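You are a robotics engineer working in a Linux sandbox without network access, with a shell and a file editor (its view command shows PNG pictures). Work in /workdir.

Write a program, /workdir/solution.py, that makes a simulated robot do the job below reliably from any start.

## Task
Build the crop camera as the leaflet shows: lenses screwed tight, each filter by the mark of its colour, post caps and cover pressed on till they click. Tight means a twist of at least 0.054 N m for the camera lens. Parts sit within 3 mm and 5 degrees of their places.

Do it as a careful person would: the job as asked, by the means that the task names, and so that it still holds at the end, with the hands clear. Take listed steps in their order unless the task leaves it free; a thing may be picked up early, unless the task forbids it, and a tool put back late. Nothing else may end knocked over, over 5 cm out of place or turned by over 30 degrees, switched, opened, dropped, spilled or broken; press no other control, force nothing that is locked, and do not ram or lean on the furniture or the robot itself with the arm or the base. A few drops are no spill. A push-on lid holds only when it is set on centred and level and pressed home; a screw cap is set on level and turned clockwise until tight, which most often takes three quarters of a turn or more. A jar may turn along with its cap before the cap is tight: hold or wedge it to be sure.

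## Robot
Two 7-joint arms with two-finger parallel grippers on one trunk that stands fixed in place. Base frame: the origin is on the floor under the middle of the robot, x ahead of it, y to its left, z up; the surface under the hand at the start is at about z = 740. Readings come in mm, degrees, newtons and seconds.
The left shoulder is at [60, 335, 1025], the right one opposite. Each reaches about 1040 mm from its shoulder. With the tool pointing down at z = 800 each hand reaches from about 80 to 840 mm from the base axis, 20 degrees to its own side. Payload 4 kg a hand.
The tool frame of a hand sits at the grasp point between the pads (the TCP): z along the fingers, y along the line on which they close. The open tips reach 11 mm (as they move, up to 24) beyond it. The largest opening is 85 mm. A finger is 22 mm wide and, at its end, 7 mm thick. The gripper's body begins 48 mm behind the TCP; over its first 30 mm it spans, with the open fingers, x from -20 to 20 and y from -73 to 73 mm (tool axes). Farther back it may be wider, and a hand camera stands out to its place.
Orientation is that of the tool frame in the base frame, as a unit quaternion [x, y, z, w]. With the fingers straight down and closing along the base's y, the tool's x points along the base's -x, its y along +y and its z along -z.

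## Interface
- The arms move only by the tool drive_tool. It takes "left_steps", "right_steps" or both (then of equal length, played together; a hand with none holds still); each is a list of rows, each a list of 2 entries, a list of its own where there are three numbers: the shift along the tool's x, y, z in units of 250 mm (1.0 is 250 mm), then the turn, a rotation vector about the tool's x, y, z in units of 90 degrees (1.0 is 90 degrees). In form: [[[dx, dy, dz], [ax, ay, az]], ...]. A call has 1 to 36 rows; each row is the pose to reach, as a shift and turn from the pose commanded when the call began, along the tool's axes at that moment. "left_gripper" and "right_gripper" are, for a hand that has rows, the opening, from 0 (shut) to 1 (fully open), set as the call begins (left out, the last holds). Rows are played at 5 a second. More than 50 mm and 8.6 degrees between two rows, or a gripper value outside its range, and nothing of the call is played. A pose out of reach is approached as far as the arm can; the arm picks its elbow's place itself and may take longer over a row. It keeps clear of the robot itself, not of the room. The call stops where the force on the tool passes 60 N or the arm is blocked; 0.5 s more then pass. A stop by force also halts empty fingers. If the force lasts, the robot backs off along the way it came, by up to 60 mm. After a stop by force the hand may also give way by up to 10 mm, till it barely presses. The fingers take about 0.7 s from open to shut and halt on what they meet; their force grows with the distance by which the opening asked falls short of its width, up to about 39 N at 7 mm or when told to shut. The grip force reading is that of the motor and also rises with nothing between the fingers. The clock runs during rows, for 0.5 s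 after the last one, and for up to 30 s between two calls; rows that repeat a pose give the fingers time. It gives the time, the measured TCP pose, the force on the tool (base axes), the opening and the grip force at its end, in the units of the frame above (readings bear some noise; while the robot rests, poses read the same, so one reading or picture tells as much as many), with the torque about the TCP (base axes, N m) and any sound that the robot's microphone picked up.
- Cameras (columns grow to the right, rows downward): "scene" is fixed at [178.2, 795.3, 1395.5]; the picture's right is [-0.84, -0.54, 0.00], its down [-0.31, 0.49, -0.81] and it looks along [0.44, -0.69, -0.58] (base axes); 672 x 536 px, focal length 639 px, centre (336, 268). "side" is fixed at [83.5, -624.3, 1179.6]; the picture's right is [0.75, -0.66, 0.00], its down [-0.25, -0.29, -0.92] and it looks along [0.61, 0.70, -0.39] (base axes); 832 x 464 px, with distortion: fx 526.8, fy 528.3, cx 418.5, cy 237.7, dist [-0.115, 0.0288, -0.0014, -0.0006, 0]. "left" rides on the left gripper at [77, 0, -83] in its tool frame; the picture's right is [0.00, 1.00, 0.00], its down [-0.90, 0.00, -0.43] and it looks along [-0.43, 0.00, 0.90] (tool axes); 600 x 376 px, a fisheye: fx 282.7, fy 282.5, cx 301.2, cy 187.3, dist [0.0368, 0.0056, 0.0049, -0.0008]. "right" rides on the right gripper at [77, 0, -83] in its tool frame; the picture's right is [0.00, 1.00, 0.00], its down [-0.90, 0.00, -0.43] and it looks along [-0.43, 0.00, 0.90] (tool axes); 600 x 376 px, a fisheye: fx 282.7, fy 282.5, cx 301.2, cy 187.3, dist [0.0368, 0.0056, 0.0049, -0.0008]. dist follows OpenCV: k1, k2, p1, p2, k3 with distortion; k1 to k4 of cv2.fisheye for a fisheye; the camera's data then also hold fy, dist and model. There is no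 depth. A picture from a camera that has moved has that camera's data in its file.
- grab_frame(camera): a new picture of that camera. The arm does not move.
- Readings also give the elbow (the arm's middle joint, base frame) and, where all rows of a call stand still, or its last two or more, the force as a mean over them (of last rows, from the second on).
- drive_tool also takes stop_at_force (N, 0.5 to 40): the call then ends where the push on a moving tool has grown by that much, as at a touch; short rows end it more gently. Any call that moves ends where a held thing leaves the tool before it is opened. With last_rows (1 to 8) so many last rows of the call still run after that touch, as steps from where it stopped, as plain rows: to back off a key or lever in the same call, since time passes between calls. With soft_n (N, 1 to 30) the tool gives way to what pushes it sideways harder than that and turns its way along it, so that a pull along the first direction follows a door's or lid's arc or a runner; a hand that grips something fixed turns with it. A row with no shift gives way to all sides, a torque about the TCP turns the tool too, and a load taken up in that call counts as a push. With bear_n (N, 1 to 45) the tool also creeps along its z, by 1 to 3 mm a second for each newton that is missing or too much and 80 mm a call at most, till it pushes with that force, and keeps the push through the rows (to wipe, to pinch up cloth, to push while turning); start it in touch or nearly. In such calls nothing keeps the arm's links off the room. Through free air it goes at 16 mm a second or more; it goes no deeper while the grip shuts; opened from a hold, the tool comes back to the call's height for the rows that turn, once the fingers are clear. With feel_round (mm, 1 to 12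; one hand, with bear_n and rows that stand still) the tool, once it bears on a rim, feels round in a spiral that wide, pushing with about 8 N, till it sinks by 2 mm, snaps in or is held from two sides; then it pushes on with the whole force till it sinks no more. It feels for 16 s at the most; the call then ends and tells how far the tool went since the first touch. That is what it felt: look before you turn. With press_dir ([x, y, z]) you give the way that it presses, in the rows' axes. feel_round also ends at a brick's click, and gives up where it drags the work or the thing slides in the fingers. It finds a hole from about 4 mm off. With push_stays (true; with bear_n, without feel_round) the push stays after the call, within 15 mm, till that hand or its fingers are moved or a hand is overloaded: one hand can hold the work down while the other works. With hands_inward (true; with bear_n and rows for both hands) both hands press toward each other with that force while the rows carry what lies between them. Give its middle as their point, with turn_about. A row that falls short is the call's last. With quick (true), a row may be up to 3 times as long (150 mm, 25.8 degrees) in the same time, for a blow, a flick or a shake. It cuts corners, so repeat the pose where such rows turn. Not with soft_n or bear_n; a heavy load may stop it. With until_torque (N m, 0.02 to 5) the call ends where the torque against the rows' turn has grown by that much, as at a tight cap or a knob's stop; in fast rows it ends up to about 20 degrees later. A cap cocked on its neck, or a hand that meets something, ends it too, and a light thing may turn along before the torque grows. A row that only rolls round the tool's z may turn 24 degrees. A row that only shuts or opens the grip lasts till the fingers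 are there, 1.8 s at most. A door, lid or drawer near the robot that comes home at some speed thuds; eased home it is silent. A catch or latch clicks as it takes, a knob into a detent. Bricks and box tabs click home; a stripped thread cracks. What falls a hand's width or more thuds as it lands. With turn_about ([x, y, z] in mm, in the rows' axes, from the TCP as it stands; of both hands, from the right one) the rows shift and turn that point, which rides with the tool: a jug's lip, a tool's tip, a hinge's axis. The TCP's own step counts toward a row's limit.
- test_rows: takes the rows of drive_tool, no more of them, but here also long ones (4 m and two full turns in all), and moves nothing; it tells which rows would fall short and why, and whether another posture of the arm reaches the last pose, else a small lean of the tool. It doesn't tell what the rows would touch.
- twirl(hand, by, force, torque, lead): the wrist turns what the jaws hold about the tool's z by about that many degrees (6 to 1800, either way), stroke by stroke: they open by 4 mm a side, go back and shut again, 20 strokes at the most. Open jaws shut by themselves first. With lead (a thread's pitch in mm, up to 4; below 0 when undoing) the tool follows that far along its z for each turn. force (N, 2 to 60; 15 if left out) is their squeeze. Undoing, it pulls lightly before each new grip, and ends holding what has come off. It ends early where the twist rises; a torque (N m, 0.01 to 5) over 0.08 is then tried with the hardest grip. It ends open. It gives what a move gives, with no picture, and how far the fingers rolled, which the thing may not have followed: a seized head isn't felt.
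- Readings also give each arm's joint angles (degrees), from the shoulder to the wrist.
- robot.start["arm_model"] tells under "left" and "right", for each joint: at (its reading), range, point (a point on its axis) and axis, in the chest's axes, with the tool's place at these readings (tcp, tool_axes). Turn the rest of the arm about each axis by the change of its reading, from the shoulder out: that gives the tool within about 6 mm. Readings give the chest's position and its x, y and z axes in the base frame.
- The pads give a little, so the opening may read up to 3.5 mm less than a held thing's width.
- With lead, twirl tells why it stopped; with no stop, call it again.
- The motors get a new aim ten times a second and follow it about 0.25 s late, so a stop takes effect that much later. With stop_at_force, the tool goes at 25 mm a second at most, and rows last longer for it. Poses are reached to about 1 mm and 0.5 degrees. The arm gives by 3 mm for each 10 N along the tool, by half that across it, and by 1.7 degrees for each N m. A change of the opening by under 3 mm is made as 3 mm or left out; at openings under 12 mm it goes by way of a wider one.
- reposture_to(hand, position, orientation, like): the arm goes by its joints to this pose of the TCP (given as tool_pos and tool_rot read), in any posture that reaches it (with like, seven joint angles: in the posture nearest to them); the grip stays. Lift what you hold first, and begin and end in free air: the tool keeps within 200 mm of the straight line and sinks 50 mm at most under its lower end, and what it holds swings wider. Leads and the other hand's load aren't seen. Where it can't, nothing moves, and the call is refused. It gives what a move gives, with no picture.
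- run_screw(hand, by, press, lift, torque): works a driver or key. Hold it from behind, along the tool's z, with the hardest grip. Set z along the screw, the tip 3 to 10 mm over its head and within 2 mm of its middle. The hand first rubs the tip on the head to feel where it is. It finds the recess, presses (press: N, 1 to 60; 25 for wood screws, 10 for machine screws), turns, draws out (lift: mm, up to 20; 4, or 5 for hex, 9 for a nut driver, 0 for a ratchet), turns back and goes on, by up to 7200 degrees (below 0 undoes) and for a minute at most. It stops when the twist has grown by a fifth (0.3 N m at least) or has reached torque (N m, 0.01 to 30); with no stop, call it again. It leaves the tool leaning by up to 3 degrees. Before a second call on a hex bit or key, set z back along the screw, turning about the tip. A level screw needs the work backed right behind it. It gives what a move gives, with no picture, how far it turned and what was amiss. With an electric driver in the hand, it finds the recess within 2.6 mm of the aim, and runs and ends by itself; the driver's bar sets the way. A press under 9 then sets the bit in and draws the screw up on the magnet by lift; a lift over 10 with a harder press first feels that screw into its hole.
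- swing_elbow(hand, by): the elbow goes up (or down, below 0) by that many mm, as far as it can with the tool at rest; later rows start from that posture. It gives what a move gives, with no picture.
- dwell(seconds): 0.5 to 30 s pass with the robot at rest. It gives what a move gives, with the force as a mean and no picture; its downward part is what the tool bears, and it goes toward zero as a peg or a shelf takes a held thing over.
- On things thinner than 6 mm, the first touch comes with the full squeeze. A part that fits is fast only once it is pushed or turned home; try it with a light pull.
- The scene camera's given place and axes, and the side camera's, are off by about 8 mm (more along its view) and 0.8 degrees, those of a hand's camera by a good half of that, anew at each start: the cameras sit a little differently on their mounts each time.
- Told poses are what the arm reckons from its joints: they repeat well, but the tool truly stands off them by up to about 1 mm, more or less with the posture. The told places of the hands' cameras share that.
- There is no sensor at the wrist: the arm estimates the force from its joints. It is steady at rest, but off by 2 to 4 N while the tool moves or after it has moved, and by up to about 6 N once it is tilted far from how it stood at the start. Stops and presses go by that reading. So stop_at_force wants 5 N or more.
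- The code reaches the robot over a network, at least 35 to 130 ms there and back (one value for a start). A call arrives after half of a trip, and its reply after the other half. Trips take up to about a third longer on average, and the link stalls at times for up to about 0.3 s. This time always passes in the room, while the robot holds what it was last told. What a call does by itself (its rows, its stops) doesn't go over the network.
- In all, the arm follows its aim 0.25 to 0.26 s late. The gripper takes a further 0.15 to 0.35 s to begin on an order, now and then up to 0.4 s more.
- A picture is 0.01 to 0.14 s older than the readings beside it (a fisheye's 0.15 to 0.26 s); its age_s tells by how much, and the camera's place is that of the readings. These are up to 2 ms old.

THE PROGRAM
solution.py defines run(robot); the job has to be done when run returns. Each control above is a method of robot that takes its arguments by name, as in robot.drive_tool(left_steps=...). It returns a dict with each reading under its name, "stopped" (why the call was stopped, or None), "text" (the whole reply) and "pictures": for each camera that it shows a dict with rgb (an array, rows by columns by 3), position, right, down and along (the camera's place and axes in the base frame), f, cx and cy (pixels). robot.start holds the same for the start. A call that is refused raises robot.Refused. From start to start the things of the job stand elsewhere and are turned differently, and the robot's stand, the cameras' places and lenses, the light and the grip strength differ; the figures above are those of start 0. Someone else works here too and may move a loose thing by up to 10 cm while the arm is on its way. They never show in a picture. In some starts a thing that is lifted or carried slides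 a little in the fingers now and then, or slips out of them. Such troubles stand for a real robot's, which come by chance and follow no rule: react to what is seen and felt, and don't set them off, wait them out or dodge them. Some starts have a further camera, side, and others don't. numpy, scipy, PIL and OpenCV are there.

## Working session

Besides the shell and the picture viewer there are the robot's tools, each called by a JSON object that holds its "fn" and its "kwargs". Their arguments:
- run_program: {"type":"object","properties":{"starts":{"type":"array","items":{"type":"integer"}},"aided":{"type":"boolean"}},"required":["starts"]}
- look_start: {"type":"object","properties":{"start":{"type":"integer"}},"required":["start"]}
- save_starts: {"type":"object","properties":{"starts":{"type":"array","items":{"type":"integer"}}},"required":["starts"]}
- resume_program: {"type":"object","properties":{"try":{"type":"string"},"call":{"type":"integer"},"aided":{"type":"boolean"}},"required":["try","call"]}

Start 0 reads:
time: 0.0
left_tool_pos: [425.9, 173.6, 1062.9]
left_tool_rot: [0.001, 1.0, 0.0, 0.0]
left_force: [0.0, 0.0, 0.0]
left_torque: [0.0, 0.0, 0.0]
left_opening: 85.1
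left_finger_force: 0.2
left_joint angles: [-1.5, 15.0, -32.0, 88.4, 8.1, 78.9, 148.8]
left_elbow: [165.0, 339.1, 1432.0]
right_tool_pos: [494.5, -225.8, 1059.1]
right_tool_rot: [0.001, 1.0, 0.0, 0.0]
right_force: [0.0, 0.0, 0.0]
right_torque: [0.0, 0.0, 0.0]
right_opening: 85.1
right_finger_force: 0.1
right_joint angles: [-22.8, 30.1, -60.9, 79.5, 26.1, 85.3, 143.2]
right_elbow: [247.1, -417.8, 1392.0]
chest position: [-0.0, 0.0, 1024.9]
chest axes: [[1.0, -0.0004, 0.0], [0.0004, 1.0, 0.0], [0.0, 0.0, 1.0]]
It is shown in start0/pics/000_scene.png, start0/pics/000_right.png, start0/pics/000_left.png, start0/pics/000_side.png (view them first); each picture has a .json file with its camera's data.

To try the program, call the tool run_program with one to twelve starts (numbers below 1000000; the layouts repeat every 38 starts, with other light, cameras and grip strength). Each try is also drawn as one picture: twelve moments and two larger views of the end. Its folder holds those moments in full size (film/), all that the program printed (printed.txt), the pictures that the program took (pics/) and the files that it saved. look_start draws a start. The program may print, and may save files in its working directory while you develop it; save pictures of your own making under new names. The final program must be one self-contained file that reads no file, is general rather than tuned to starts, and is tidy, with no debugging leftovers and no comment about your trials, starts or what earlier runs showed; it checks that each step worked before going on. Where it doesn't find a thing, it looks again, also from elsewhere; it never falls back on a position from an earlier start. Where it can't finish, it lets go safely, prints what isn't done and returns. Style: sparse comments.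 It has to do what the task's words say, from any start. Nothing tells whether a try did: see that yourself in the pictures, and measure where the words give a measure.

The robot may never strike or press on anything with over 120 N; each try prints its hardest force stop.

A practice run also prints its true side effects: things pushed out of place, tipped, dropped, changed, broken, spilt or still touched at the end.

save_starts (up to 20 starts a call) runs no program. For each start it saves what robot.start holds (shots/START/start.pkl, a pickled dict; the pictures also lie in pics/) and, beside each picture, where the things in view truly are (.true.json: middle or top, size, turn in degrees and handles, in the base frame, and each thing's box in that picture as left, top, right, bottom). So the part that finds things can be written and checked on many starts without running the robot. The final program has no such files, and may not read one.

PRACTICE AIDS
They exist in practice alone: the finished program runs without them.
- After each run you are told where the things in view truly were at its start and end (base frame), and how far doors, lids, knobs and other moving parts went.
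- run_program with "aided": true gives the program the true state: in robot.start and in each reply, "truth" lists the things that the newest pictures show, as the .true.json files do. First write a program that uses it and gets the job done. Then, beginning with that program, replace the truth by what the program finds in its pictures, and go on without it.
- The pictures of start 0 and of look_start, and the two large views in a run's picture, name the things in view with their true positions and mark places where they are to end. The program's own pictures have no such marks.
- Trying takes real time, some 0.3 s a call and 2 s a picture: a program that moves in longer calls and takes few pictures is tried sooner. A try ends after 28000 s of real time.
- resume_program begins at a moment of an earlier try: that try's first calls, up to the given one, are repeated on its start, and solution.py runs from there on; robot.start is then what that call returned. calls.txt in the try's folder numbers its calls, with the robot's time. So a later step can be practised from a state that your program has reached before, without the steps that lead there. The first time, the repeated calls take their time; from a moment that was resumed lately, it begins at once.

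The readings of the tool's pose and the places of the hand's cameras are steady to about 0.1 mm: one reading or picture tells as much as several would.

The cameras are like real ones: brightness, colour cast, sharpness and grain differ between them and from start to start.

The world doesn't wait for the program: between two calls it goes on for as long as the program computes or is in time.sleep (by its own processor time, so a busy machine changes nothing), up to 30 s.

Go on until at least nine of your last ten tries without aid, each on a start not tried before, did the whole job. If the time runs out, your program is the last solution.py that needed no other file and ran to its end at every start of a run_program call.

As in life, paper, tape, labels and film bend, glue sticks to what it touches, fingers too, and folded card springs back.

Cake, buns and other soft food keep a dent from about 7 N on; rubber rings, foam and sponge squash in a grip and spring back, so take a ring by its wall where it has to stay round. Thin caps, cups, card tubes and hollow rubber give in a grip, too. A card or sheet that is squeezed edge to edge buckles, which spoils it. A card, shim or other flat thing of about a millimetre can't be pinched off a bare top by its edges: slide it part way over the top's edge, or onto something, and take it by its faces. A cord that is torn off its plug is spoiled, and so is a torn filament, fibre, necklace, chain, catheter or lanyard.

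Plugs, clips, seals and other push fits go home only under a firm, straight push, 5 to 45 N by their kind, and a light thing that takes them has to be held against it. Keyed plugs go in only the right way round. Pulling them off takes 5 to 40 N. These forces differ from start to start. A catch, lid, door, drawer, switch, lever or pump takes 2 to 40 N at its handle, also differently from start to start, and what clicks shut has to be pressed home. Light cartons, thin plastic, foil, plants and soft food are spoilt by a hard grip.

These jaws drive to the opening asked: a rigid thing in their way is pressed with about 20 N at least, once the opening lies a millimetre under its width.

```bash
cd /workdir; ls -laR . | head -60; cat start0/pics/*.json; nproc; free -g; python3 -V
```

```text
.:
total 16
drwxr-xr-x  4 agent agent 4096 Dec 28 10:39 .
drwxr-xr-x 22 root  root  4096 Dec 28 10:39 ..
drwxr-xr-x  2 agent agent 4096 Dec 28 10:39 pics
drwxr-xr-x  3 agent agent 4096 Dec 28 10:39 start0

./pics:
total 8
drwxr-xr-x 2 agent agent 4096 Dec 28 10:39 .
drwxr-xr-x 4 agent agent 4096 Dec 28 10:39 ..

./start0:
total 12
drwxr-xr-x 3 agent agent 4096 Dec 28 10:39 .
drwxr-xr-x 4 agent agent 4096 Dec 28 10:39 ..
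drwxr-xr-x 2 agent agent 4096 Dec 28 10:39 pics

./start0/pics:
total 1652
drwxr-xr-x 2 agent agent   4096 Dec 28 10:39 .
drwxr-xr-x 3 agent agent   4096 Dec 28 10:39 ..
-rw-r--r-- 1 agent agent    270 Jan  1  1970 000_left.json
-rw-r--r-- 1 agent agent 355016 Jan  1  1970 000_left.png
-rw-r--r-- 1 agent agent    269 Jan  1  1970 000_right.json
-rw-r--r-- 1 agent agent 312855 Jan  1  1970 000_right.png
-rw-r--r-- 1 agent agent    196 Jan  1  1970 000_scene.json
-rw-r--r-- 1 agent agent 585526 Jan  1  1970 000_scene.png
-rw-r--r-- 1 agent agent    275 Jan  1  1970 000_side.json
-rw-r--r-- 1 agent agent 408156 Jan  1  1970 000_side.png
{"position": [348.7, 173.4, 1145.6], "right": [0.0017, 1.0, 0.0006], "down": [0.9027, -0.0018, 0.4302], "along": [0.4302, -0.0002, -0.9027], "f": 282.7, "cx": 301.2, "cy": 187.3, "fy": 282.5, "dist": [0.0368, 0.0056, 0.0049, -0.0008], "model": "fisheye", "age_s": 0.202}{"position": [418.4, -224.7, 1143.6], "right": [0.002, 1.0, -0.0001], "down": [0.9025, -0.0018, 0.4307], "along": [0.4307, -0.001, -0.9025], "f": 282.7, "cx": 301.2, "cy": 187.3, "fy": 282.5, "dist": [0.0368, 0.0056, 0.0049, -0.0008], "model": "fisheye", "age_s": 0.18}{"position": [178.2, 795.3, 1395.5], "right": [-0.844, -0.5364, 0.0], "down": [-0.3132, 0.4928, -0.8118], "along": [0.4354, -0.6852, -0.5839], "f": 639.4, "cx": 336.0, "cy": 268.0, "age_s": 0.024}{"position": [83.5, -624.3, 1179.6], "right": [0.7544, -0.6564, 0.0], "down": [-0.2539, -0.2918, -0.9222], "along": [0.6054, 0.6957, -0.3867], "f": 526.8, "cx": 418.5, "cy": 237.7, "fy": 528.3, "dist": [-0.115, 0.0288, -0.0014, -0.0006, 0], "model": "radial", "age_s": 0.045}2
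               total        used        free      shared  buff/cache   available
Mem:               3           0           3           0           0           3
Swap:              0           0           0
Python 3.13.15
```

View /workdir/start0/pics/000_scene.png

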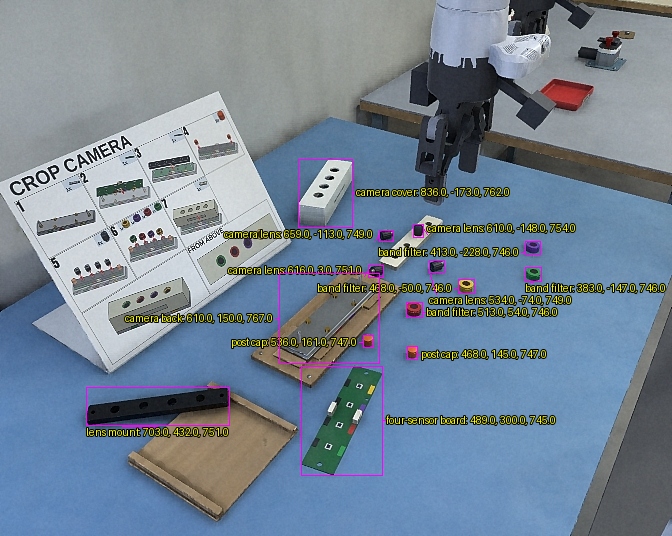

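View /workdir/start0/pics/000_right.png

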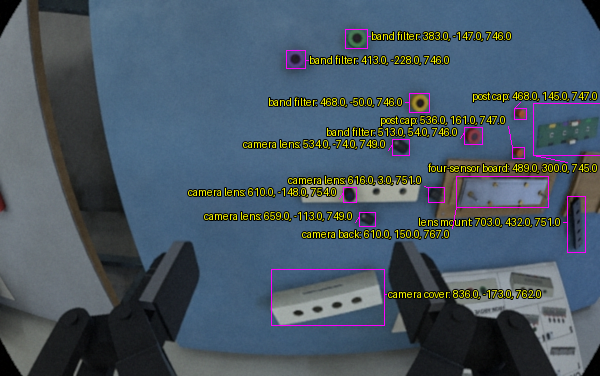

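View /workdir/start0/pics/000_left.png

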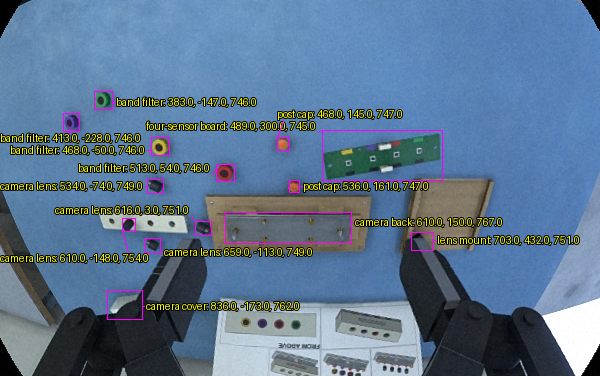

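View /workdir/start0/pics/000_side.png

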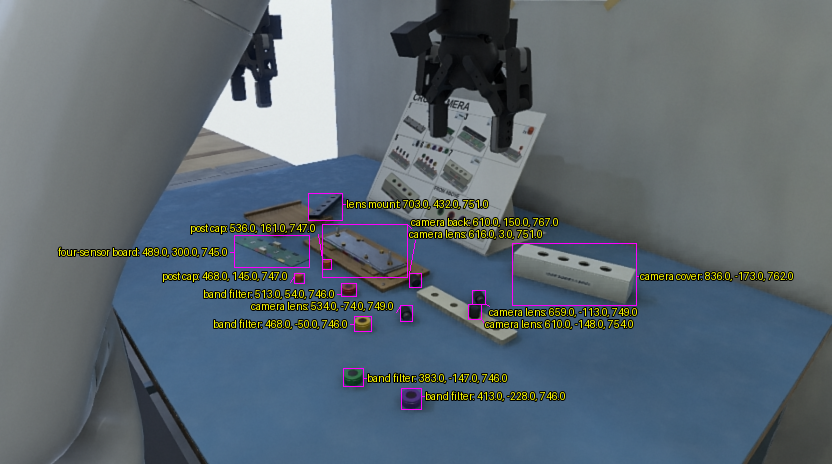

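{"fn": "save_starts", "kwargs": {"starts": [0,1,2,3,4,5,6,7,8,9,10,11,12,13,14,15,16,17,18,19]}}

```text
shots/0: start.pkl, pics/000_scene.true.json, pics/000_right.true.json, pics/000_left.true.json, pics/000_side.true.json
shots/1: start.pkl, pics/000_scene.true.json, pics/000_right.true.json, pics/000_left.true.json, pics/000_side.true.json
shots/2: start.pkl, pics/000_scene.true.json, pics/000_right.true.json, pics/000_left.true.json, pics/000_side.true.json
shots/3: start.pkl, pics/000_scene.true.json, pics/000_right.true.json, pics/000_left.true.json, pics/000_side.true.json
shots/4: start.pkl, pics/000_scene.true.json, pics/000_right.true.json, pics/000_left.true.json, pics/000_side.true.json
shots/5: start.pkl, pics/000_scene.true.json, pics/000_right.true.json, pics/000_left.true.json, pics/000_side.true.json
shots/6: start.pkl, pics/000_scene.true.json, pics/000_right.true.json, pics/000_left.true.json, pics/000_side.true.json
shots/7: start.pkl, pics/000_scene.true.json, pics/000_right.true.json, pics/000_left.true.json, pics/000_side.true.json
shots/8: start.pkl, pics/000_scene.true.json, pics/000_right.true.json, pics/000_left.true.json, pics/000_side.true.json
shots/9: start.pkl, pics/000_scene.true.json, pics/000_right.true.json, pics/000_left.true.json, pics/000_side.true.json
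shots/10: start.pkl, pics/000_scene.true.json, pics/000_right.true.json, pics/000_left.true.json, pics/000_side.true.json
shots/11: start.pkl, pics/000_scene.true.json, pics/000_right.true.json, pics/000_left.true.json, pics/000_side.true.json
shots/12: start.pkl, pics/000_scene.true.json, pics/000_right.true.json, pics/000_left.true.json, pics/000_side.true.json
shots/13: start.pkl, pics/000_scene.true.json, pics/000_right.true.json, pics/000_left.true.json, pics/000_side.true.json
shots/14: start.pkl, pics/000_scene.true.json, pics/000_right.true.json, pics/000_left.true.json, pics/000_side.true.json
shots/15: start.pkl, pics/000_scene.true.json, pics/000_right.true.json, pics/000_left.true.json, pics/000_side.true.json
shots/16: start.pkl, pics/000_scene.true.json, pics/000_right.true.json, pics/000_left.true.json, pics/000_side.true.json
shots/17: start.pkl, pics/000_scene.true.json, pics/000_right.true.json, pics/000_left.true.json, pics/000_side.true.json
shots/18: start.pkl, pics/000_scene.true.json, pics/000_right.true.json, pics/000_left.true.json, pics/000_side.true.json
shots/19: start.pkl, pics/000_scene.true.json, pics/000_right.true.json, pics/000_left.true.json, pics/000_side.true.json
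```

```bash
cd /workdir; pip list 2>/dev/null; which gcc g++ cc; ls -R shots | head -40
```

```text
shots:
0
1
10
11
12
13
14
15
16
17
18
19
2
3
4
5
6
7
8
9

shots/0:
pics
start.pkl

shots/0/pics:
000_left.json
000_left.png
000_left.true.json
000_right.json
000_right.png
000_right.true.json
000_scene.json
000_scene.png
000_scene.true.json
000_side.json
000_side.png
000_side.true.json
which: no gcc in (/usr/local/sbin:/usr/local/bin:/usr/sbin:/usr/bin:/sbin:/bin)
which: no g++ in (/usr/local/sbin:/usr/local/bin:/usr/sbin:/usr/bin:/sbin:/bin)
which: no cc in (/usr/local/sbin:/usr/local/bin:/usr/sbin:/usr/bin:/sbin:/bin)
```

```bash
cd /workdir; cat shots/0/pics/000_scene.true.json; echo; python3 -c "
import pickle
d=pickle.load(open('shots/0/start.pkl','rb'))
for k,v in d.items():
    if k=='pictures':
        for c,p in v.items(): print(c,{a:(b if a!='rgb' else b.shape) for a,b in p.items()})
    else: print(k,repr(v))
"; python3 -c "
import importlib.metadata as m
print([ (d.metadata['Name'],d.version) for d in m.distributions()])"
```

```text
{"time_s": 0.0, "things": [{"name": "four-sensor board", "centre": [489.0, 300.0, 745.0], "size": [188.0, 44.0, 11.0], "yaw": -79.0, "tilt": 0, "foot_top_z": [740.0, 751.0], "box": [301, 366, 382, 475]}, {"name": "lens mount", "centre": [703.0, 432.0, 751.0], "size": [188.0, 26.0, 10.0], "yaw": -140.0, "tilt": 5, "foot_top_z": [740.0, 763.0], "box": [86, 387, 229, 425]}, {"name": "band filter", "centre": [383.0, -147.0, 746.0], "size": [25.0, 25.0, 12.0], "yaw": -127.0, "tilt": 0, "foot_top_z": [740.0, 752.0], "box": [525, 267, 541, 281]}, {"name": "band filter", "centre": [513.0, 54.0, 746.0], "size": [25.0, 25.0, 12.0], "yaw": 7.0, "tilt": 0, "foot_top_z": [740.0, 752.0], "box": [406, 302, 422, 317]}, {"name": "band filter",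 "centre": [413.0, -228.0, 746.0], "size": [25.0, 25.0, 12.0], "yaw": -161.0, "tilt": 0, "foot_top_z": [740.0, 752.0], "box": [525, 241, 540, 254]}, {"name": "band filter", "centre": [468.0, -50.0, 746.0], "size": [25.0, 25.0, 12.0], "yaw": -84.0, "tilt": 0, "foot_top_z": [740.0, 752.0], "box": [458, 279, 474, 293]}, {"name": "camera lens", "centre": [616.0, 3.0, 751.0], "size": [18.0, 18.0, 23.0], "yaw": -66.0, "tilt": 103, "foot_top_z": [738.0, 764.0], "box": [368, 265, 383, 277]}, {"name": "camera lens", "centre": [659.0, -113.0, 749.0], "size": [18.0, 18.0, 23.0], "yaw": -122.0, "tilt": 90, "foot_top_z": [740.0, 758.0], "box": [379, 230, 393, 241]}, {"name": "camera lens", "centre": [610.0, -148.0, 754.0], "size": [18.0, 18.0, 23.0], "yaw": -90.0, "tilt": 0, "foot_top_z": [743.0, 766.0], "box": [413, 224, 423, 237]}, {"name": "camera lens", "centre": [534.0, -74.0, 749.0], "size": [18.0, 18.0, 23.0], "yaw": -120.0, "tilt": 90, "foot_top_z": [740.0, 758.0], "box": [429, 260, 444, 272]}, {"name": "post cap", "centre": [536.0, 161.0, 747.0], "size": [15.0, 15.0, 14.0], "yaw": 108.0, "tilt": 0, "foot_top_z": [740.0, 754.0], "box": [363, 335, 373, 347]}, {"name": "post cap", "centre": [468.0, 145.0, 747.0], "size": [15.0, 15.0, 14.0], "yaw": 137.0, "tilt": 0, "foot_top_z": [740.0, 754.0], "box": [407, 346, 417, 359]}, {"name": "camera cover", "centre": [836.0, -173.0, 762.0], "size": [206.0, 54.0, 43.0], "yaw": 107.0, "tilt": 0, "foot_top_z": [740.0, 783.0], "box": [298, 159, 352, 227]}, {"name": "camera back", "centre": [610.0, 150.0, 767.0], "size": [206.0, 54.0, 37.0], "yaw": -90.0, "tilt": 0, "foot_top_z": [749.0, 786.0], "box": [279, 273, 379, 363]}]}
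stopped None
text 'time: 0.0\nleft_tool_pos: [425.9, 173.6, 1062.9]\nleft_tool_rot: [0.001, 1.0, 0.0, 0.0]\nleft_force: [0.0, 0.0, 0.0]\nleft_torque: [0.0, 0.0, 0.0]\nleft_opening: 85.1\nleft_finger_force: 0.2\nleft_joint angles: [-1.5, 15.0, -32.0, 88.4, 8.1, 78.9, 148.8]\nleft_elbow: [165.0, 339.1, 1432.0]\nright_tool_pos: [494.5, -225.8, 1059.1]\nright_tool_rot: [0.001, 1.0, 0.0, 0.0]\nright_force: [0.0, 0.0, 0.0]\nright_torque: [0.0, 0.0, 0.0]\nright_opening: 85.1\nright_finger_force: 0.1\nright_joint angles: [-22.8, 30.1, -60.9, 79.5, 26.1, 85.3, 143.2]\nright_elbow: [247.1, -417.8, 1392.0]\nchest position: [-0.0, 0.0, 1024.9]\nchest axes: [[1.0, -0.0004, 0.0], [0.0004, 1.0, 0.0], [0.0, 0.0, 1.0]]'
time 0.0
left_tool_pos [425.9, 173.6, 1062.9]
left_tool_rot [0.001, 1.0, 0.0, 0.0]
left_force [0.0, 0.0, 0.0]
left_torque [0.0, 0.0, 0.0]
left_opening 85.1
left_finger_force 0.2
left_joint angles [-1.5, 15.0, -32.0, 88.4, 8.1, 78.9, 148.8]
left_elbow [165.0, 339.1, 1432.0]
right_tool_pos [494.5, -225.8, 1059.1]
right_tool_rot [0.001, 1.0, 0.0, 0.0]
right_force [0.0, 0.0, 0.0]
right_torque [0.0, 0.0, 0.0]
right_opening 85.1
right_finger_force 0.1
right_joint angles [-22.8, 30.1, -60.9, 79.5, 26.1, 85.3, 143.2]
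right_elbow [247.1, -417.8, 1392.0]
chest position [-0.0, 0.0, 1024.9]
chest axes [[1.0, -0.0004, 0.0], [0.0004, 1.0, 0.0], [0.0, 0.0, 1.0]]
scene {'position': array([ 178.2,  795.3, 1395.5]), 'right': array([-0.844 , -0.5364,  0.    ]), 'down': array([-0.3132,  0.4928, -0.8118]), 'along': array([ 0.4354, -0.6852, -0.5839]), 'f': 639.4, 'cx': 336.0, 'cy': 268.0, 'age_s': 0.024, 'rgb': (536, 672, 3)}
right {'position': array([ 418.4, -224.7, 1143.6]), 'right': array([ 2.e-03,  1.e+00, -1.e-04]), 'down': array([ 0.9025, -0.0018,  0.4307]), 'along': array([ 0.4307, -0.001 , -0.9025]), 'f': 282.7, 'cx': 301.2, 'cy': 187.3, 'fy': 282.5, 'dist': array([ 0.0368,  0.0056,  0.0049, -0.0008]), 'model': 'fisheye', 'age_s': 0.18, 'rgb': (376, 600, 3)}
left {'position': array([ 348.7,  173.4, 1145.6]), 'right': array([1.7e-03, 1.0e+00, 6.0e-04]), 'down': array([ 0.9027, -0.0018,  0.4302]), 'along': array([ 4.302e-01, -2.000e-04, -9.027e-01]), 'f': 282.7, 'cx': 301.2, 'cy': 187.3, 'fy': 282.5, 'dist': array([ 0.0368,  0.0056,  0.0049, -0.0008]), 'model': 'fisheye', 'age_s': 0.202, 'rgb': (376, 600, 3)}
side {'position': array([  83.5, -624.3, 1179.6]), 'right': array([ 0.7544, -0.6564,  0.    ]), 'down': array([-0.2539, -0.2918, -0.9222]), 'along': array([ 0.6054,  0.6957, -0.3867]), 'f': 526.8, 'cx': 418.5, 'cy': 237.7, 'fy': 528.3, 'dist': array([-0.115 ,  0.0288, -0.0014, -0.0006,  0.    ]), 'model': 'radial', 'age_s': 0.045, 'rgb': (464, 832, 3)}
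arm_model {'left': {'at': [-1.48, 14.98, -32.0, 88.43, 8.06, 78.92, 148.83], 'range': [[-175.0, 175.0], [-126.0, 126.0], [-175.0, 175.0], [2.0, 145.0], [-175.0, 175.0], [-117.0, 117.0], [-175.0, 175.0]], 'point': [[60.0, 330.0, -128.4], [59.9, 335.4, 0.0], [114.1, 343.1, 203.2], [165.3, 339.1, 407.3], [337.2, 227.6, 368.0], [426.0, 173.7, 347.6], [425.9, 173.6, 180.2]], 'axis': [[0.0, 0.0, -1.0], [-0.0258, 0.9997, 0.0], [0.2585, 0.0067, 0.966], [0.4898, 0.861, -0.137], [0.8394, -0.5082, -0.1927], [0.518, 0.8554, 0.0006], [-0.0001, 0.0008, -1.0]], 'slides': [False, False, False, False, False, False, False], 'tcp': [425.9, 173.8, 38.1], 'tool_axes': [[-1.0, 0.0006, 0.0001], [0.0006, 1.0, 0.0008], [-0.0001, 0.0008, -1.0]]}, 'right': {'at': [-22.82, 30.11, -60.91, 79.47, 26.1, 85.28, 143.21], 'range': [[-175.0, 175.0], [-126.0, 126.0], [-175.0, 175.0], [2.0, 145.0], [-175.0, 175.0], [-117.0, 117.0], [-175.0, 175.0]], 'point': [[60.0, -330.0, -128.4], [57.9, -335.0, 0.0], [152.7, -381.8, 182.0], [246.8, -418.0, 366.8], [410.0, -289.0, 352.5], [494.5, -225.7, 343.9], [494.5, -225.6, 176.4]], 'axis': [[0.0, 0.0, 1.0], [0.3878, 0.9217, 0.0], [-0.4624, 0.1946, -0.8651], [-0.5082, 0.7413, 0.4384], [-0.7988, -0.596, 0.0818], [-0.598, 0.8015, 0.0], [-0.0005, -0.0003, 1.0]], 'slides': [False, False, False, False, False, False, False], 'tcp': [494.6, -225.5, 34.4], 'tool_axes': [[-1.0, 0.0011, -0.0005], [0.0011, 1.0, 0.0003], [0.0005, 0.0003, -1.0]]}}
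[('opencv-python-headless', '4.12.0.88'), ('PyOpenGL', '3.1.10'), ('scipy', '1.16.1'), ('pillow', '12.3.0'), ('fsspec', '2024.12.0'), ('numpy', '2.3.5'), ('absl-py', '2.2.2'), ('glfw', '2.10.0'), ('mujoco', '3.10.0'), ('etils', '1.12.0'), ('typing_extensions', '4.15.0'), ('importlib_resources', '6.4.4'), ('zipp', '3.21.0')]
```

{"fn": "save_starts", "kwargs": {"starts": [20,21,22,23,24,25,26,27,28,29,30,31,32,33,34,35,36,37]}}

```text
shots/20: start.pkl, pics/000_scene.true.json, pics/000_right.true.json, pics/000_left.true.json, pics/000_side.true.json
shots/21: start.pkl, pics/000_scene.true.json, pics/000_right.true.json, pics/000_left.true.json, pics/000_side.true.json
shots/22: start.pkl, pics/000_scene.true.json, pics/000_right.true.json, pics/000_left.true.json, pics/000_side.true.json
shots/23: start.pkl, pics/000_scene.true.json, pics/000_right.true.json, pics/000_left.true.json, pics/000_side.true.json
shots/24: start.pkl, pics/000_scene.true.json, pics/000_right.true.json, pics/000_left.true.json, pics/000_side.true.json
shots/25: start.pkl, pics/000_scene.true.json, pics/000_right.true.json, pics/000_left.true.json, pics/000_side.true.json
shots/26: start.pkl, pics/000_scene.true.json, pics/000_right.true.json, pics/000_left.true.json, pics/000_side.true.json
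shots/27: start.pkl, pics/000_scene.true.json, pics/000_right.true.json, pics/000_left.true.json, pics/000_side.true.json
shots/28: start.pkl, pics/000_scene.true.json, pics/000_right.true.json, pics/000_left.true.json, pics/000_side.true.json
shots/29: start.pkl, pics/000_scene.true.json, pics/000_right.true.json, pics/000_left.true.json, pics/000_side.true.json
shots/30: start.pkl, pics/000_scene.true.json, pics/000_right.true.json, pics/000_left.true.json, pics/000_side.true.json
shots/31: start.pkl, pics/000_scene.true.json, pics/000_right.true.json, pics/000_left.true.json, pics/000_side.true.json
shots/32: start.pkl, pics/000_scene.true.json, pics/000_right.true.json, pics/000_left.true.json, pics/000_side.true.json
shots/33: start.pkl, pics/000_scene.true.json, pics/000_right.true.json, pics/000_left.true.json, pics/000_side.true.json
shots/34: start.pkl, pics/000_scene.true.json, pics/000_right.true.json, pics/000_left.true.json, pics/000_side.true.json
shots/35: start.pkl, pics/000_scene.true.json, pics/000_right.true.json, pics/000_left.true.json, pics/000_side.true.json
shots/36: start.pkl, pics/000_scene.true.json, pics/000_right.true.json, pics/000_left.true.json, pics/000_side.true.json
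shots/37: start.pkl, pics/000_scene.true.json, pics/000_right.true.json, pics/000_left.true.json, pics/000_side.true.json
```

```bash
cd /workdir; mkdir -p tools v; cat > tools/truths.py <<'E'
import json,glob,pickle
for s in range(38):
    T={}
    for c in ['scene','left','right','side']:
        try: d=json.load(open(f'shots/{s}/pics/000_{c}.true.json'))
        except: continue
        for t in d['things']: T[(t['name'],tuple(t['centre']))]=t
    st=pickle.load(open(f'shots/{s}/start.pkl','rb'))
    print('==',s,list(st['pictures']),st['left_tool_pos'],st['right_tool_pos'],st['chest position'])
    by={}
    for k in sorted(T):
        t=T[k]; by.setdefault(t['name'],[]).append('%d,%d,%d y%d t%d'%(*t['centre'],t['yaw'],t['tilt']))
    for n,v in by.items(): print('   ',n,T[[k for k in T if k[0]==n][0]]['size'],' | '.join(v))
E
python3 tools/truths.py | head -130
python3 -c "
from PIL import Image
for k in range(0,36,6):
    W=Image.new('RGB',(672*3,536*2))
    for i in range(6):
        W.paste(Image.open(f'shots/{k+i}/pics/000_scene.png').resize((672,536)),(672*(i%3),536*(i//3)))
    W.save(f'v/scene{k}.png')
"
```

```text
== 0 ['scene', 'right', 'left', 'side'] [425.9, 173.6, 1062.9] [494.5, -225.8, 1059.1] [-0.0, 0.0, 1024.9]
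    band filter [25.0, 25.0, 12.0] 383,-147,746 y-127 t0 | 413,-228,746 y-161 t0 | 468,-50,746 y-84 t0 | 513,54,746 y7 t0
    camera back [206.0, 54.0, 37.0] 610,150,767 y-90 t0
    camera cover [206.0, 54.0, 43.0] 836,-173,762 y107 t0
    camera lens [18.0, 18.0, 23.0] 534,-74,749 y-120 t90 | 610,-148,754 y-90 t0 | 616,3,751 y-66 t103 | 659,-113,749 y-122 t90
    four-sensor board [188.0, 44.0, 11.0] 489,300,745 y-79 t0
    lens mount [188.0, 26.0, 10.0] 703,432,751 y-140 t5
    post cap [15.0, 15.0, 14.0] 468,145,747 y137 t0 | 536,161,747 y108 t0
== 1 ['scene', 'right', 'left', 'side'] [455.8, 63.6, 1094.5] [530.5, -335.0, 988.4] [0.1, -0.1, 1025.0]
    band filter [25.0, 25.0, 12.0] 456,-357,746 y86 t0 | 538,-95,746 y142 t0 | 551,-241,746 y-155 t0 | 562,-366,746 y-99 t0
    camera back [206.0, 54.0, 37.0] 660,-50,767 y-90 t0
    camera cover [206.0, 54.0, 43.0] 788,-213,762 y-84 t0
    camera lens [18.0, 18.0, 23.0] 608,-248,749 y150 t90 | 716,-199,749 y91 t90 | 719,-387,749 y-27 t90 | 786,-413,749 y65 t90
    four-sensor board [188.0, 44.0, 11.0] 566,236,752 y39 t5
    lens mount [188.0, 26.0, 10.0] 787,60,745 y-107 t0
    post cap [15.0, 15.0, 14.0] 431,-91,747 y-55 t0 | 574,-181,747 y-103 t0
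== 2 ['scene', 'right', 'left', 'side'] [445.7, 114.3, 1066.7] [474.9, -409.5, 1004.8] [0.1, -0.1, 1024.7]
    band filter [25.0, 25.0, 12.0] 397,-328,746 y171 t0 | 491,-232,746 y-49 t0 | 506,-292,746 y19 t0 | 532,-170,746 y112 t0
    camera back [206.0, 54.0, 37.0] 610,0,767 y-90 t0
    camera cover [206.0, 54.0, 43.0] 747,-329,762 y-71 t0
    camera lens [18.0, 18.0, 23.0] 528,-338,749 y-39 t90 | 578,-221,749 y106 t90 | 651,-411,749 y132 t90 | 671,-169,749 y-175 t90
    four-sensor board [188.0, 44.0, 11.0] 343,200,745 y80 t0
    lens mount [188.0, 26.0, 10.0] 617,264,757 y-84 t0
    post cap [15.0, 15.0, 14.0] 375,-52,747 y83 t0 | 528,-41,747 y-143 t0
== 3 ['scene', 'right', 'left', 'side'] [522.3, 151.6, 1028.1] [504.5, -333.4, 1011.1] [0.0, -0.1, 1024.8]
    band filter [25.0, 25.0, 12.0] 600,-138,746 y99 t0 | 613,-212,746 y150 t0 | 631,-317,746 y84 t0 | 632,-399,746 y-80 t0
    camera back [206.0, 54.0, 37.0] 710,50,767 y-90 t0
    camera cover [206.0, 54.0, 43.0] 782,-237,762 y-96 t0
    camera lens [18.0, 18.0, 23.0] 607,13,749 y169 t90 | 697,-339,749 y35 t90 | 710,-247,754 y-90 t0 | 710,-202,754 y-90 t0
    four-sensor board [188.0, 44.0, 11.0] 593,277,754 y-4 t5
    lens mount [188.0, 26.0, 10.0] 813,282,751 y-131 t29
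    post cap [15.0, 15.0, 14.0] 570,83,747 y-8 t0 | 577,135,747 y-92 t0
== 4 ['scene', 'right', 'left', 'side'] [449.7, 96.0, 1062.0] [441.1, -316.8, 1063.7] [0.1, 0.0, 1024.8]
    band filter [25.0, 25.0, 12.0] 491,-211,746 y-87 t0 | 499,-162,746 y-77 t0 | 512,-319,746 y-63 t0 | 674,-521,746 y-130 t0
    camera back [206.0, 54.0, 37.0] 660,-50,767 y-90 t0
    camera cover [206.0, 54.0, 43.0] 900,-358,762 y-3 t0
    camera lens [18.0, 18.0, 23.0] 626,-380,749 y145 t90 | 627,-339,749 y-9 t90 | 693,-285,749 y-159 t90 | 755,-507,749 y157 t90
    four-sensor board [188.0, 44.0, 11.0] 777,133,745 y81 t0
    lens mount [188.0, 26.0, 10.0] 491,132,745 y129 t0
    post cap [15.0, 15.0, 14.0] 539,-95,747 y-117 t0 | 561,-137,747 y-71 t0
== 5 ['scene', 'right', 'left', 'side'] [432.9, 154.5, 1077.7] [507.0, -195.9, 1032.6] [-0.1, 0.0, 1024.8]
    band filter [25.0, 25.0, 12.0] 417,-214,746 y-77 t0 | 474,-109,746 y162 t0 | 584,19,746 y146 t0 | 601,-237,746 y-105 t0
    camera back [206.0, 54.0, 37.0] 660,100,767 y-90 t0
    camera cover [206.0, 54.0, 43.0] 881,-154,762 y56 t0
    camera lens [18.0, 18.0, 23.0] 491,-11,749 y103 t90 | 544,-38,749 y101 t90 | 660,-198,754 y-90 t0 | 734,-222,749 y177 t90
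    four-sensor board [188.0, 44.0, 11.0] 418,247,745 y89 t0
    lens mount [188.0, 26.0, 10.0] 695,321,757 y135 t6
    post cap [15.0, 15.0, 14.0] 480,38,747 y-170 t0 | 521,147,747 y144 t0
== 6 ['scene', 'right', 'left', 'side'] [531.7, 246.3, 986.4] [497.7, -218.4, 1017.9] [-0.1, 0.0, 1024.9]
    band filter [25.0, 25.0, 12.0] 428,-237,746 y-49 t0 | 428,-178,746 y129 t0 | 486,11,746 y136 t0 | 584,-32,746 y-77 t0
    camera back [206.0, 54.0, 37.0] 660,100,767 y-90 t0
    camera cover [206.0, 54.0, 43.0] 783,-129,762 y-111 t0
    camera lens [18.0, 18.0, 23.0] 613,-287,749 y103 t90 | 625,-169,749 y-115 t90 | 660,-153,754 y-90 t0 | 660,-108,754 y-90 t0
    four-sensor board [188.0, 44.0, 11.0] 773,282,745 y-83 t0
    lens mount [188.0, 26.0, 10.0] 398,331,745 y-30 t0
    post cap [15.0, 15.0, 14.0] 530,-6,747 y-83 t0 | 579,88,747 y145 t0
== 7 ['scene', 'right', 'left', 'side'] [442.2, 124.9, 1038.0] [468.5, -276.3, 1052.5] [-0.1, -0.2, 1024.8]
    band filter [25.0, 25.0, 12.0] 440,-136,746 y-108 t0 | 521,-2,746 y121 t0 | 549,-129,746 y-114 t0 | 590,-53,746 y-164 t0
    camera back [206.0, 54.0, 37.0] 710,100,767 y-90 t0
    camera cover [206.0, 54.0, 43.0] 783,-139,762 y-82 t0
    camera lens [18.0, 18.0, 23.0] 630,-114,749 y-179 t90 | 705,-338,749 y-124 t90 | 710,-198,754 y-90 t0 | 710,-153,754 y-90 t0
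    four-sensor board [188.0, 44.0, 11.0] 621,280,753 y-167 t10
    lens mount [188.0, 26.0, 10.0] 779,405,753 y-76 t5
    post cap [15.0, 15.0, 14.0] 645,195,747 y162 t0 | 705,-47,747 y117 t0
== 8 ['scene', 'right', 'left', 'side'] [526.7, 134.2, 1031.3] [484.3, -247.0, 1014.0] [0.1, 0.0, 1024.7]
    band filter [25.0, 25.0, 12.0] 481,-116,746 y-71 t0 | 519,-183,746 y144 t0 | 571,-210,746 y-65 t0 | 578,-102,746 y170 t0
    camera back [206.0, 54.0, 37.0] 660,100,767 y-90 t0
    camera cover [206.0, 54.0, 43.0] 804,-80,762 y113 t0
    camera leaflet [420.0, 193.0, 265.0] 861,278,873 y-92 t0
    camera lens [18.0, 18.0, 23.0] 558,-12,749 y98 t90 | 660,-197,754 y-90 t0 | 707,-146,749 y10 t90 | 812,-274,749 y145 t90
    four-sensor board [188.0, 44.0, 11.0] 438,42,745 y-81 t0
    lens mount [188.0, 26.0, 10.0] 644,327,756 y116 t5
    post cap [15.0, 15.0, 14.0] 501,-31,747 y63 t0 | 578,179,747 y-132 t0
== 9 ['scene', 'right', 'left', 'side'] [375.9, 14.8, 1025.5] [502.3, -432.4, 1001.1] [0.1, 0.1, 1024.7]
    band filter [25.0, 25.0, 12.0] 323,-195,746 y-2 t0 | 391,-306,746 y-163 t0 | 418,-216,746 y172 t0 | 483,-183,746 y-112 t0
    camera back [206.0, 54.0, 37.0] 610,0,767 y-90 t0
    camera cover [206.0, 54.0, 43.0] 770,-317,762 y131 t0
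    camera lens [18.0, 18.0, 23.0] 551,-158,749 y-67 t90 | 574,-212,749 y134 t90 | 610,-298,754 y-90 t0 | 618,-432,749 y-72 t90
    four-sensor board [188.0, 44.0, 11.0] 446,24,745 y-102 t0
    lens mount [188.0, 26.0, 10.0] 452,292,747 y154 t1
    post cap [15.0, 15.0, 14.0] 378,-103,747 y82 t0 | 546,-92,747 y-146 t0
== 10 ['scene', 'right', 'left', 'side'] [530.0, 119.5, 1014.7] [450.3, -304.9, 1036.0] [0.0, 0.1, 1024.7]
    band filter [25.0, 25.0, 12.0] 390,-291,746 y-38 t0 | 453,-171,746 y41 t0 | 559,-300,746 y-111 t0 | 570,-192,746 y71 t0
    camera back [206.0, 54.0, 37.0] 660,0,767 y-90 t0
    camera cover [206.0, 54.0, 43.0] 803,-211,762 y-83 t0
    camera lens [18.0, 18.0, 23.0] 579,-357,749 y110 t90 | 628,-217,749 y-139 t90 | 660,-253,754 y-90 t0 | 719,-394,749 y88 t90
    four-sensor board [188.0, 44.0, 11.0] 565,189,754 y151 t10
    lens mount [188.0, 26.0, 10.0] 772,186,747 y-57 t2
    post cap [15.0, 15.0, 14.0] 566,-67,747 y62 t0 | 584,61,747 y-131 t0
== 11 ['scene', 'right', 'left', 'side'] [452.2, 83.0, 1038.5] [435.5, -419.1, 1073.6] [0.2, 0.0, 1024.7]
    band filter [25.0, 25.0, 12.0] 468,-271,746 y155 t0 | 494,-338,746 y-133 t0 | 549,-231,746 y-168 t0 | 601,-192,746 y-54 t0
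    camera back [206.0, 54.0, 37.0] 710,-50,767 y-90 t0
    camera cover [206.0, 54.0, 43.0] 840,-409,762 y-92 t0
    camera lens [18.0, 18.0, 23.0] 684,-443,749 y21 t90 | 710,-348,754 y-90 t0 | 710,-303,754 y-90 t0 | 740,-259,751 y-4 t105
    four-sensor board [188.0, 44.0, 11.0] 612,242,749 y180 t2
    lens mount [188.0, 26.0, 10.0] 789,244,752 y-53 t5
    post cap [15.0, 15.0, 14.0] 629,-95,747 y89 t0 | 677,-203,747 y-152 t0
== 12 ['scene', 'right', 'left', 'side'] [500.8, 209.8, 1033.5] [475.7, -263.5, 1070.7] [-0.1, 0.2, 1024.8]
    band filter [25.0, 25.0, 12.0] 466,-62,746 y38 t0 | 487,-230,746 y-139 t0 | 559,-318,746 y-85 t0 | 571,3,746 y69 t0
    camera back [206.0, 54.0, 37.0] 710,100,767 y-90 t0
    camera cover [206.0, 54.0, 43.0] 865,-134,762 y-104 t0
    camera lens [18.0, 18.0, 23.0] 634,-99,749 y32 t90 | 651,-263,749 y17 t90 | 710,-198,754 y-90 t0 | 710,-153,754 y-90 t0
    four-sensor board [188.0, 44.0, 11.0] 579,300,753 y-153 t5
    lens mount [188.0, 26.0, 10.0] 720,445,757 y98 t5
    post cap [15.0, 15.0, 14.0] 636,22,747 y154 t0 | 642,135,747 y36 t0
== 13 ['scene', 'right', 'left', 'side'] [515.2, 172.7, 1000.7] [435.9, -146.5, 1075.8] [0.1, 0.0, 1024.7]
    band filter [25.0, 25.0, 12.0] 437,36,746 y121 t0 | 520,-210,746 y-80 t0 | 527,-122,746 y-7 t0 | 600,-298,746 y131 t0
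    camera back [206.0, 54.0, 37.0] 610,150,767 y-90 t0
    camera cover [206.0, 54.0, 43.0] 807,-165,762 y78 t0
    camera leaflet [420.0, 193.0, 265.0] 861,317,873 y-80 t0
    camera lens [18.0, 18.0, 23.0] 576,-219,749 y-106 t90 | 606,-18,749 y106 t90 | 610,-103,754 y-90 t0 | 713,-201,749 y64 t90
    four-sensor board [188.0, 44.0, 11.0] 412,273,745 y91 t0
    lens mount [188.0, 26.0, 10.0] 601,385,754 y9 t11
    post cap [15.0, 15.0, 14.0] 476,192,747 y79 t0 | 535,117,747 y-144 t0
== 14 ['scene', 'right', 'left', 'side'] [453.7, 73.4, 1031.7] [558.9, -317.3, 989.4] [0.3, 0.0, 1024.8]
    band filter [25.0, 25.0, 12.0] 441,-120,746 y-18 t0 | 503,-231,746 y-51 t0 | 590,-124,746 y-73 t0 | 628,-208,746 y-107 t0
    camera back [206.0, 54.0, 37.0] 710,50,767 y-90 t0
    camera cover [206.0, 54.0, 43.0] 836,-324,762 y86 t0
    camera lens [18.0, 18.0, 23.0] 577,-307,749 y12 t90 | 675,-219,749 y-89 t90 | 710,-202,754 y-90 t0 | 742,-165,749 y4 t90
    four-sensor board [188.0, 44.0, 11.0] 503,178,745 y164 t0
    lens mount [188.0, 26.0, 10.0] 792,242,754 y-31 t9
    post cap [15.0, 15.0, 14.0] 591,76,747 y54 t0 | 630,105,747 y97 t0
== 15 ['scene', 'right', 'left', 'side'] [502.2, 206.9, 1051.2] [496.1, -221.2, 1035.1] [-0.0, 0.1, 1024.8]
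    band filter [25.0, 25.0, 12.0] 403,-110,746 y147 t0 | 493,-177,746 y-175 t0 | 571,-41,746 y-149 t0 | 593,-212,746 y92 t0
    camera back [206.0, 54.0, 37.0] 660,50,767 y-90 t0
    camera cover [206.0, 54.0, 43.0] 833,-254,762 y116 t0
    camera lens [18.0, 18.0, 23.0] 613,-319,749 y-143 t90 | 660,-248,754 y-90 t0 | 660,-203,754 y-90 t0 | 660,-158,754 y-90 t0
    four-sensor board [188.0, 44.0, 11.0] 559,366,749 y163 t2
    lens mount [188.0, 26.0, 10.0] 774,384,745 y-86 t0
    post cap [15.0, 15.0, 14.0] 459,115,747 y-99 t0 | 583,174,747 y24 t0Traceback (most recent call last):
  File "/workdir/tools/truths.py", line 13, in <module>
    for n,v in by.items(): print('   ',n,T[[k for k in T if k[0]==n][0]]['size'],' | '.join(v))
                           ~~~~~^^^^^^^^^^^^^^^^^^^^^^^^^^^^^^^^^^^^^^^^^^^^^^^^^^^^^^^^^^^^^^^
BrokenPipeError: [Errno 32] Broken pipe
```

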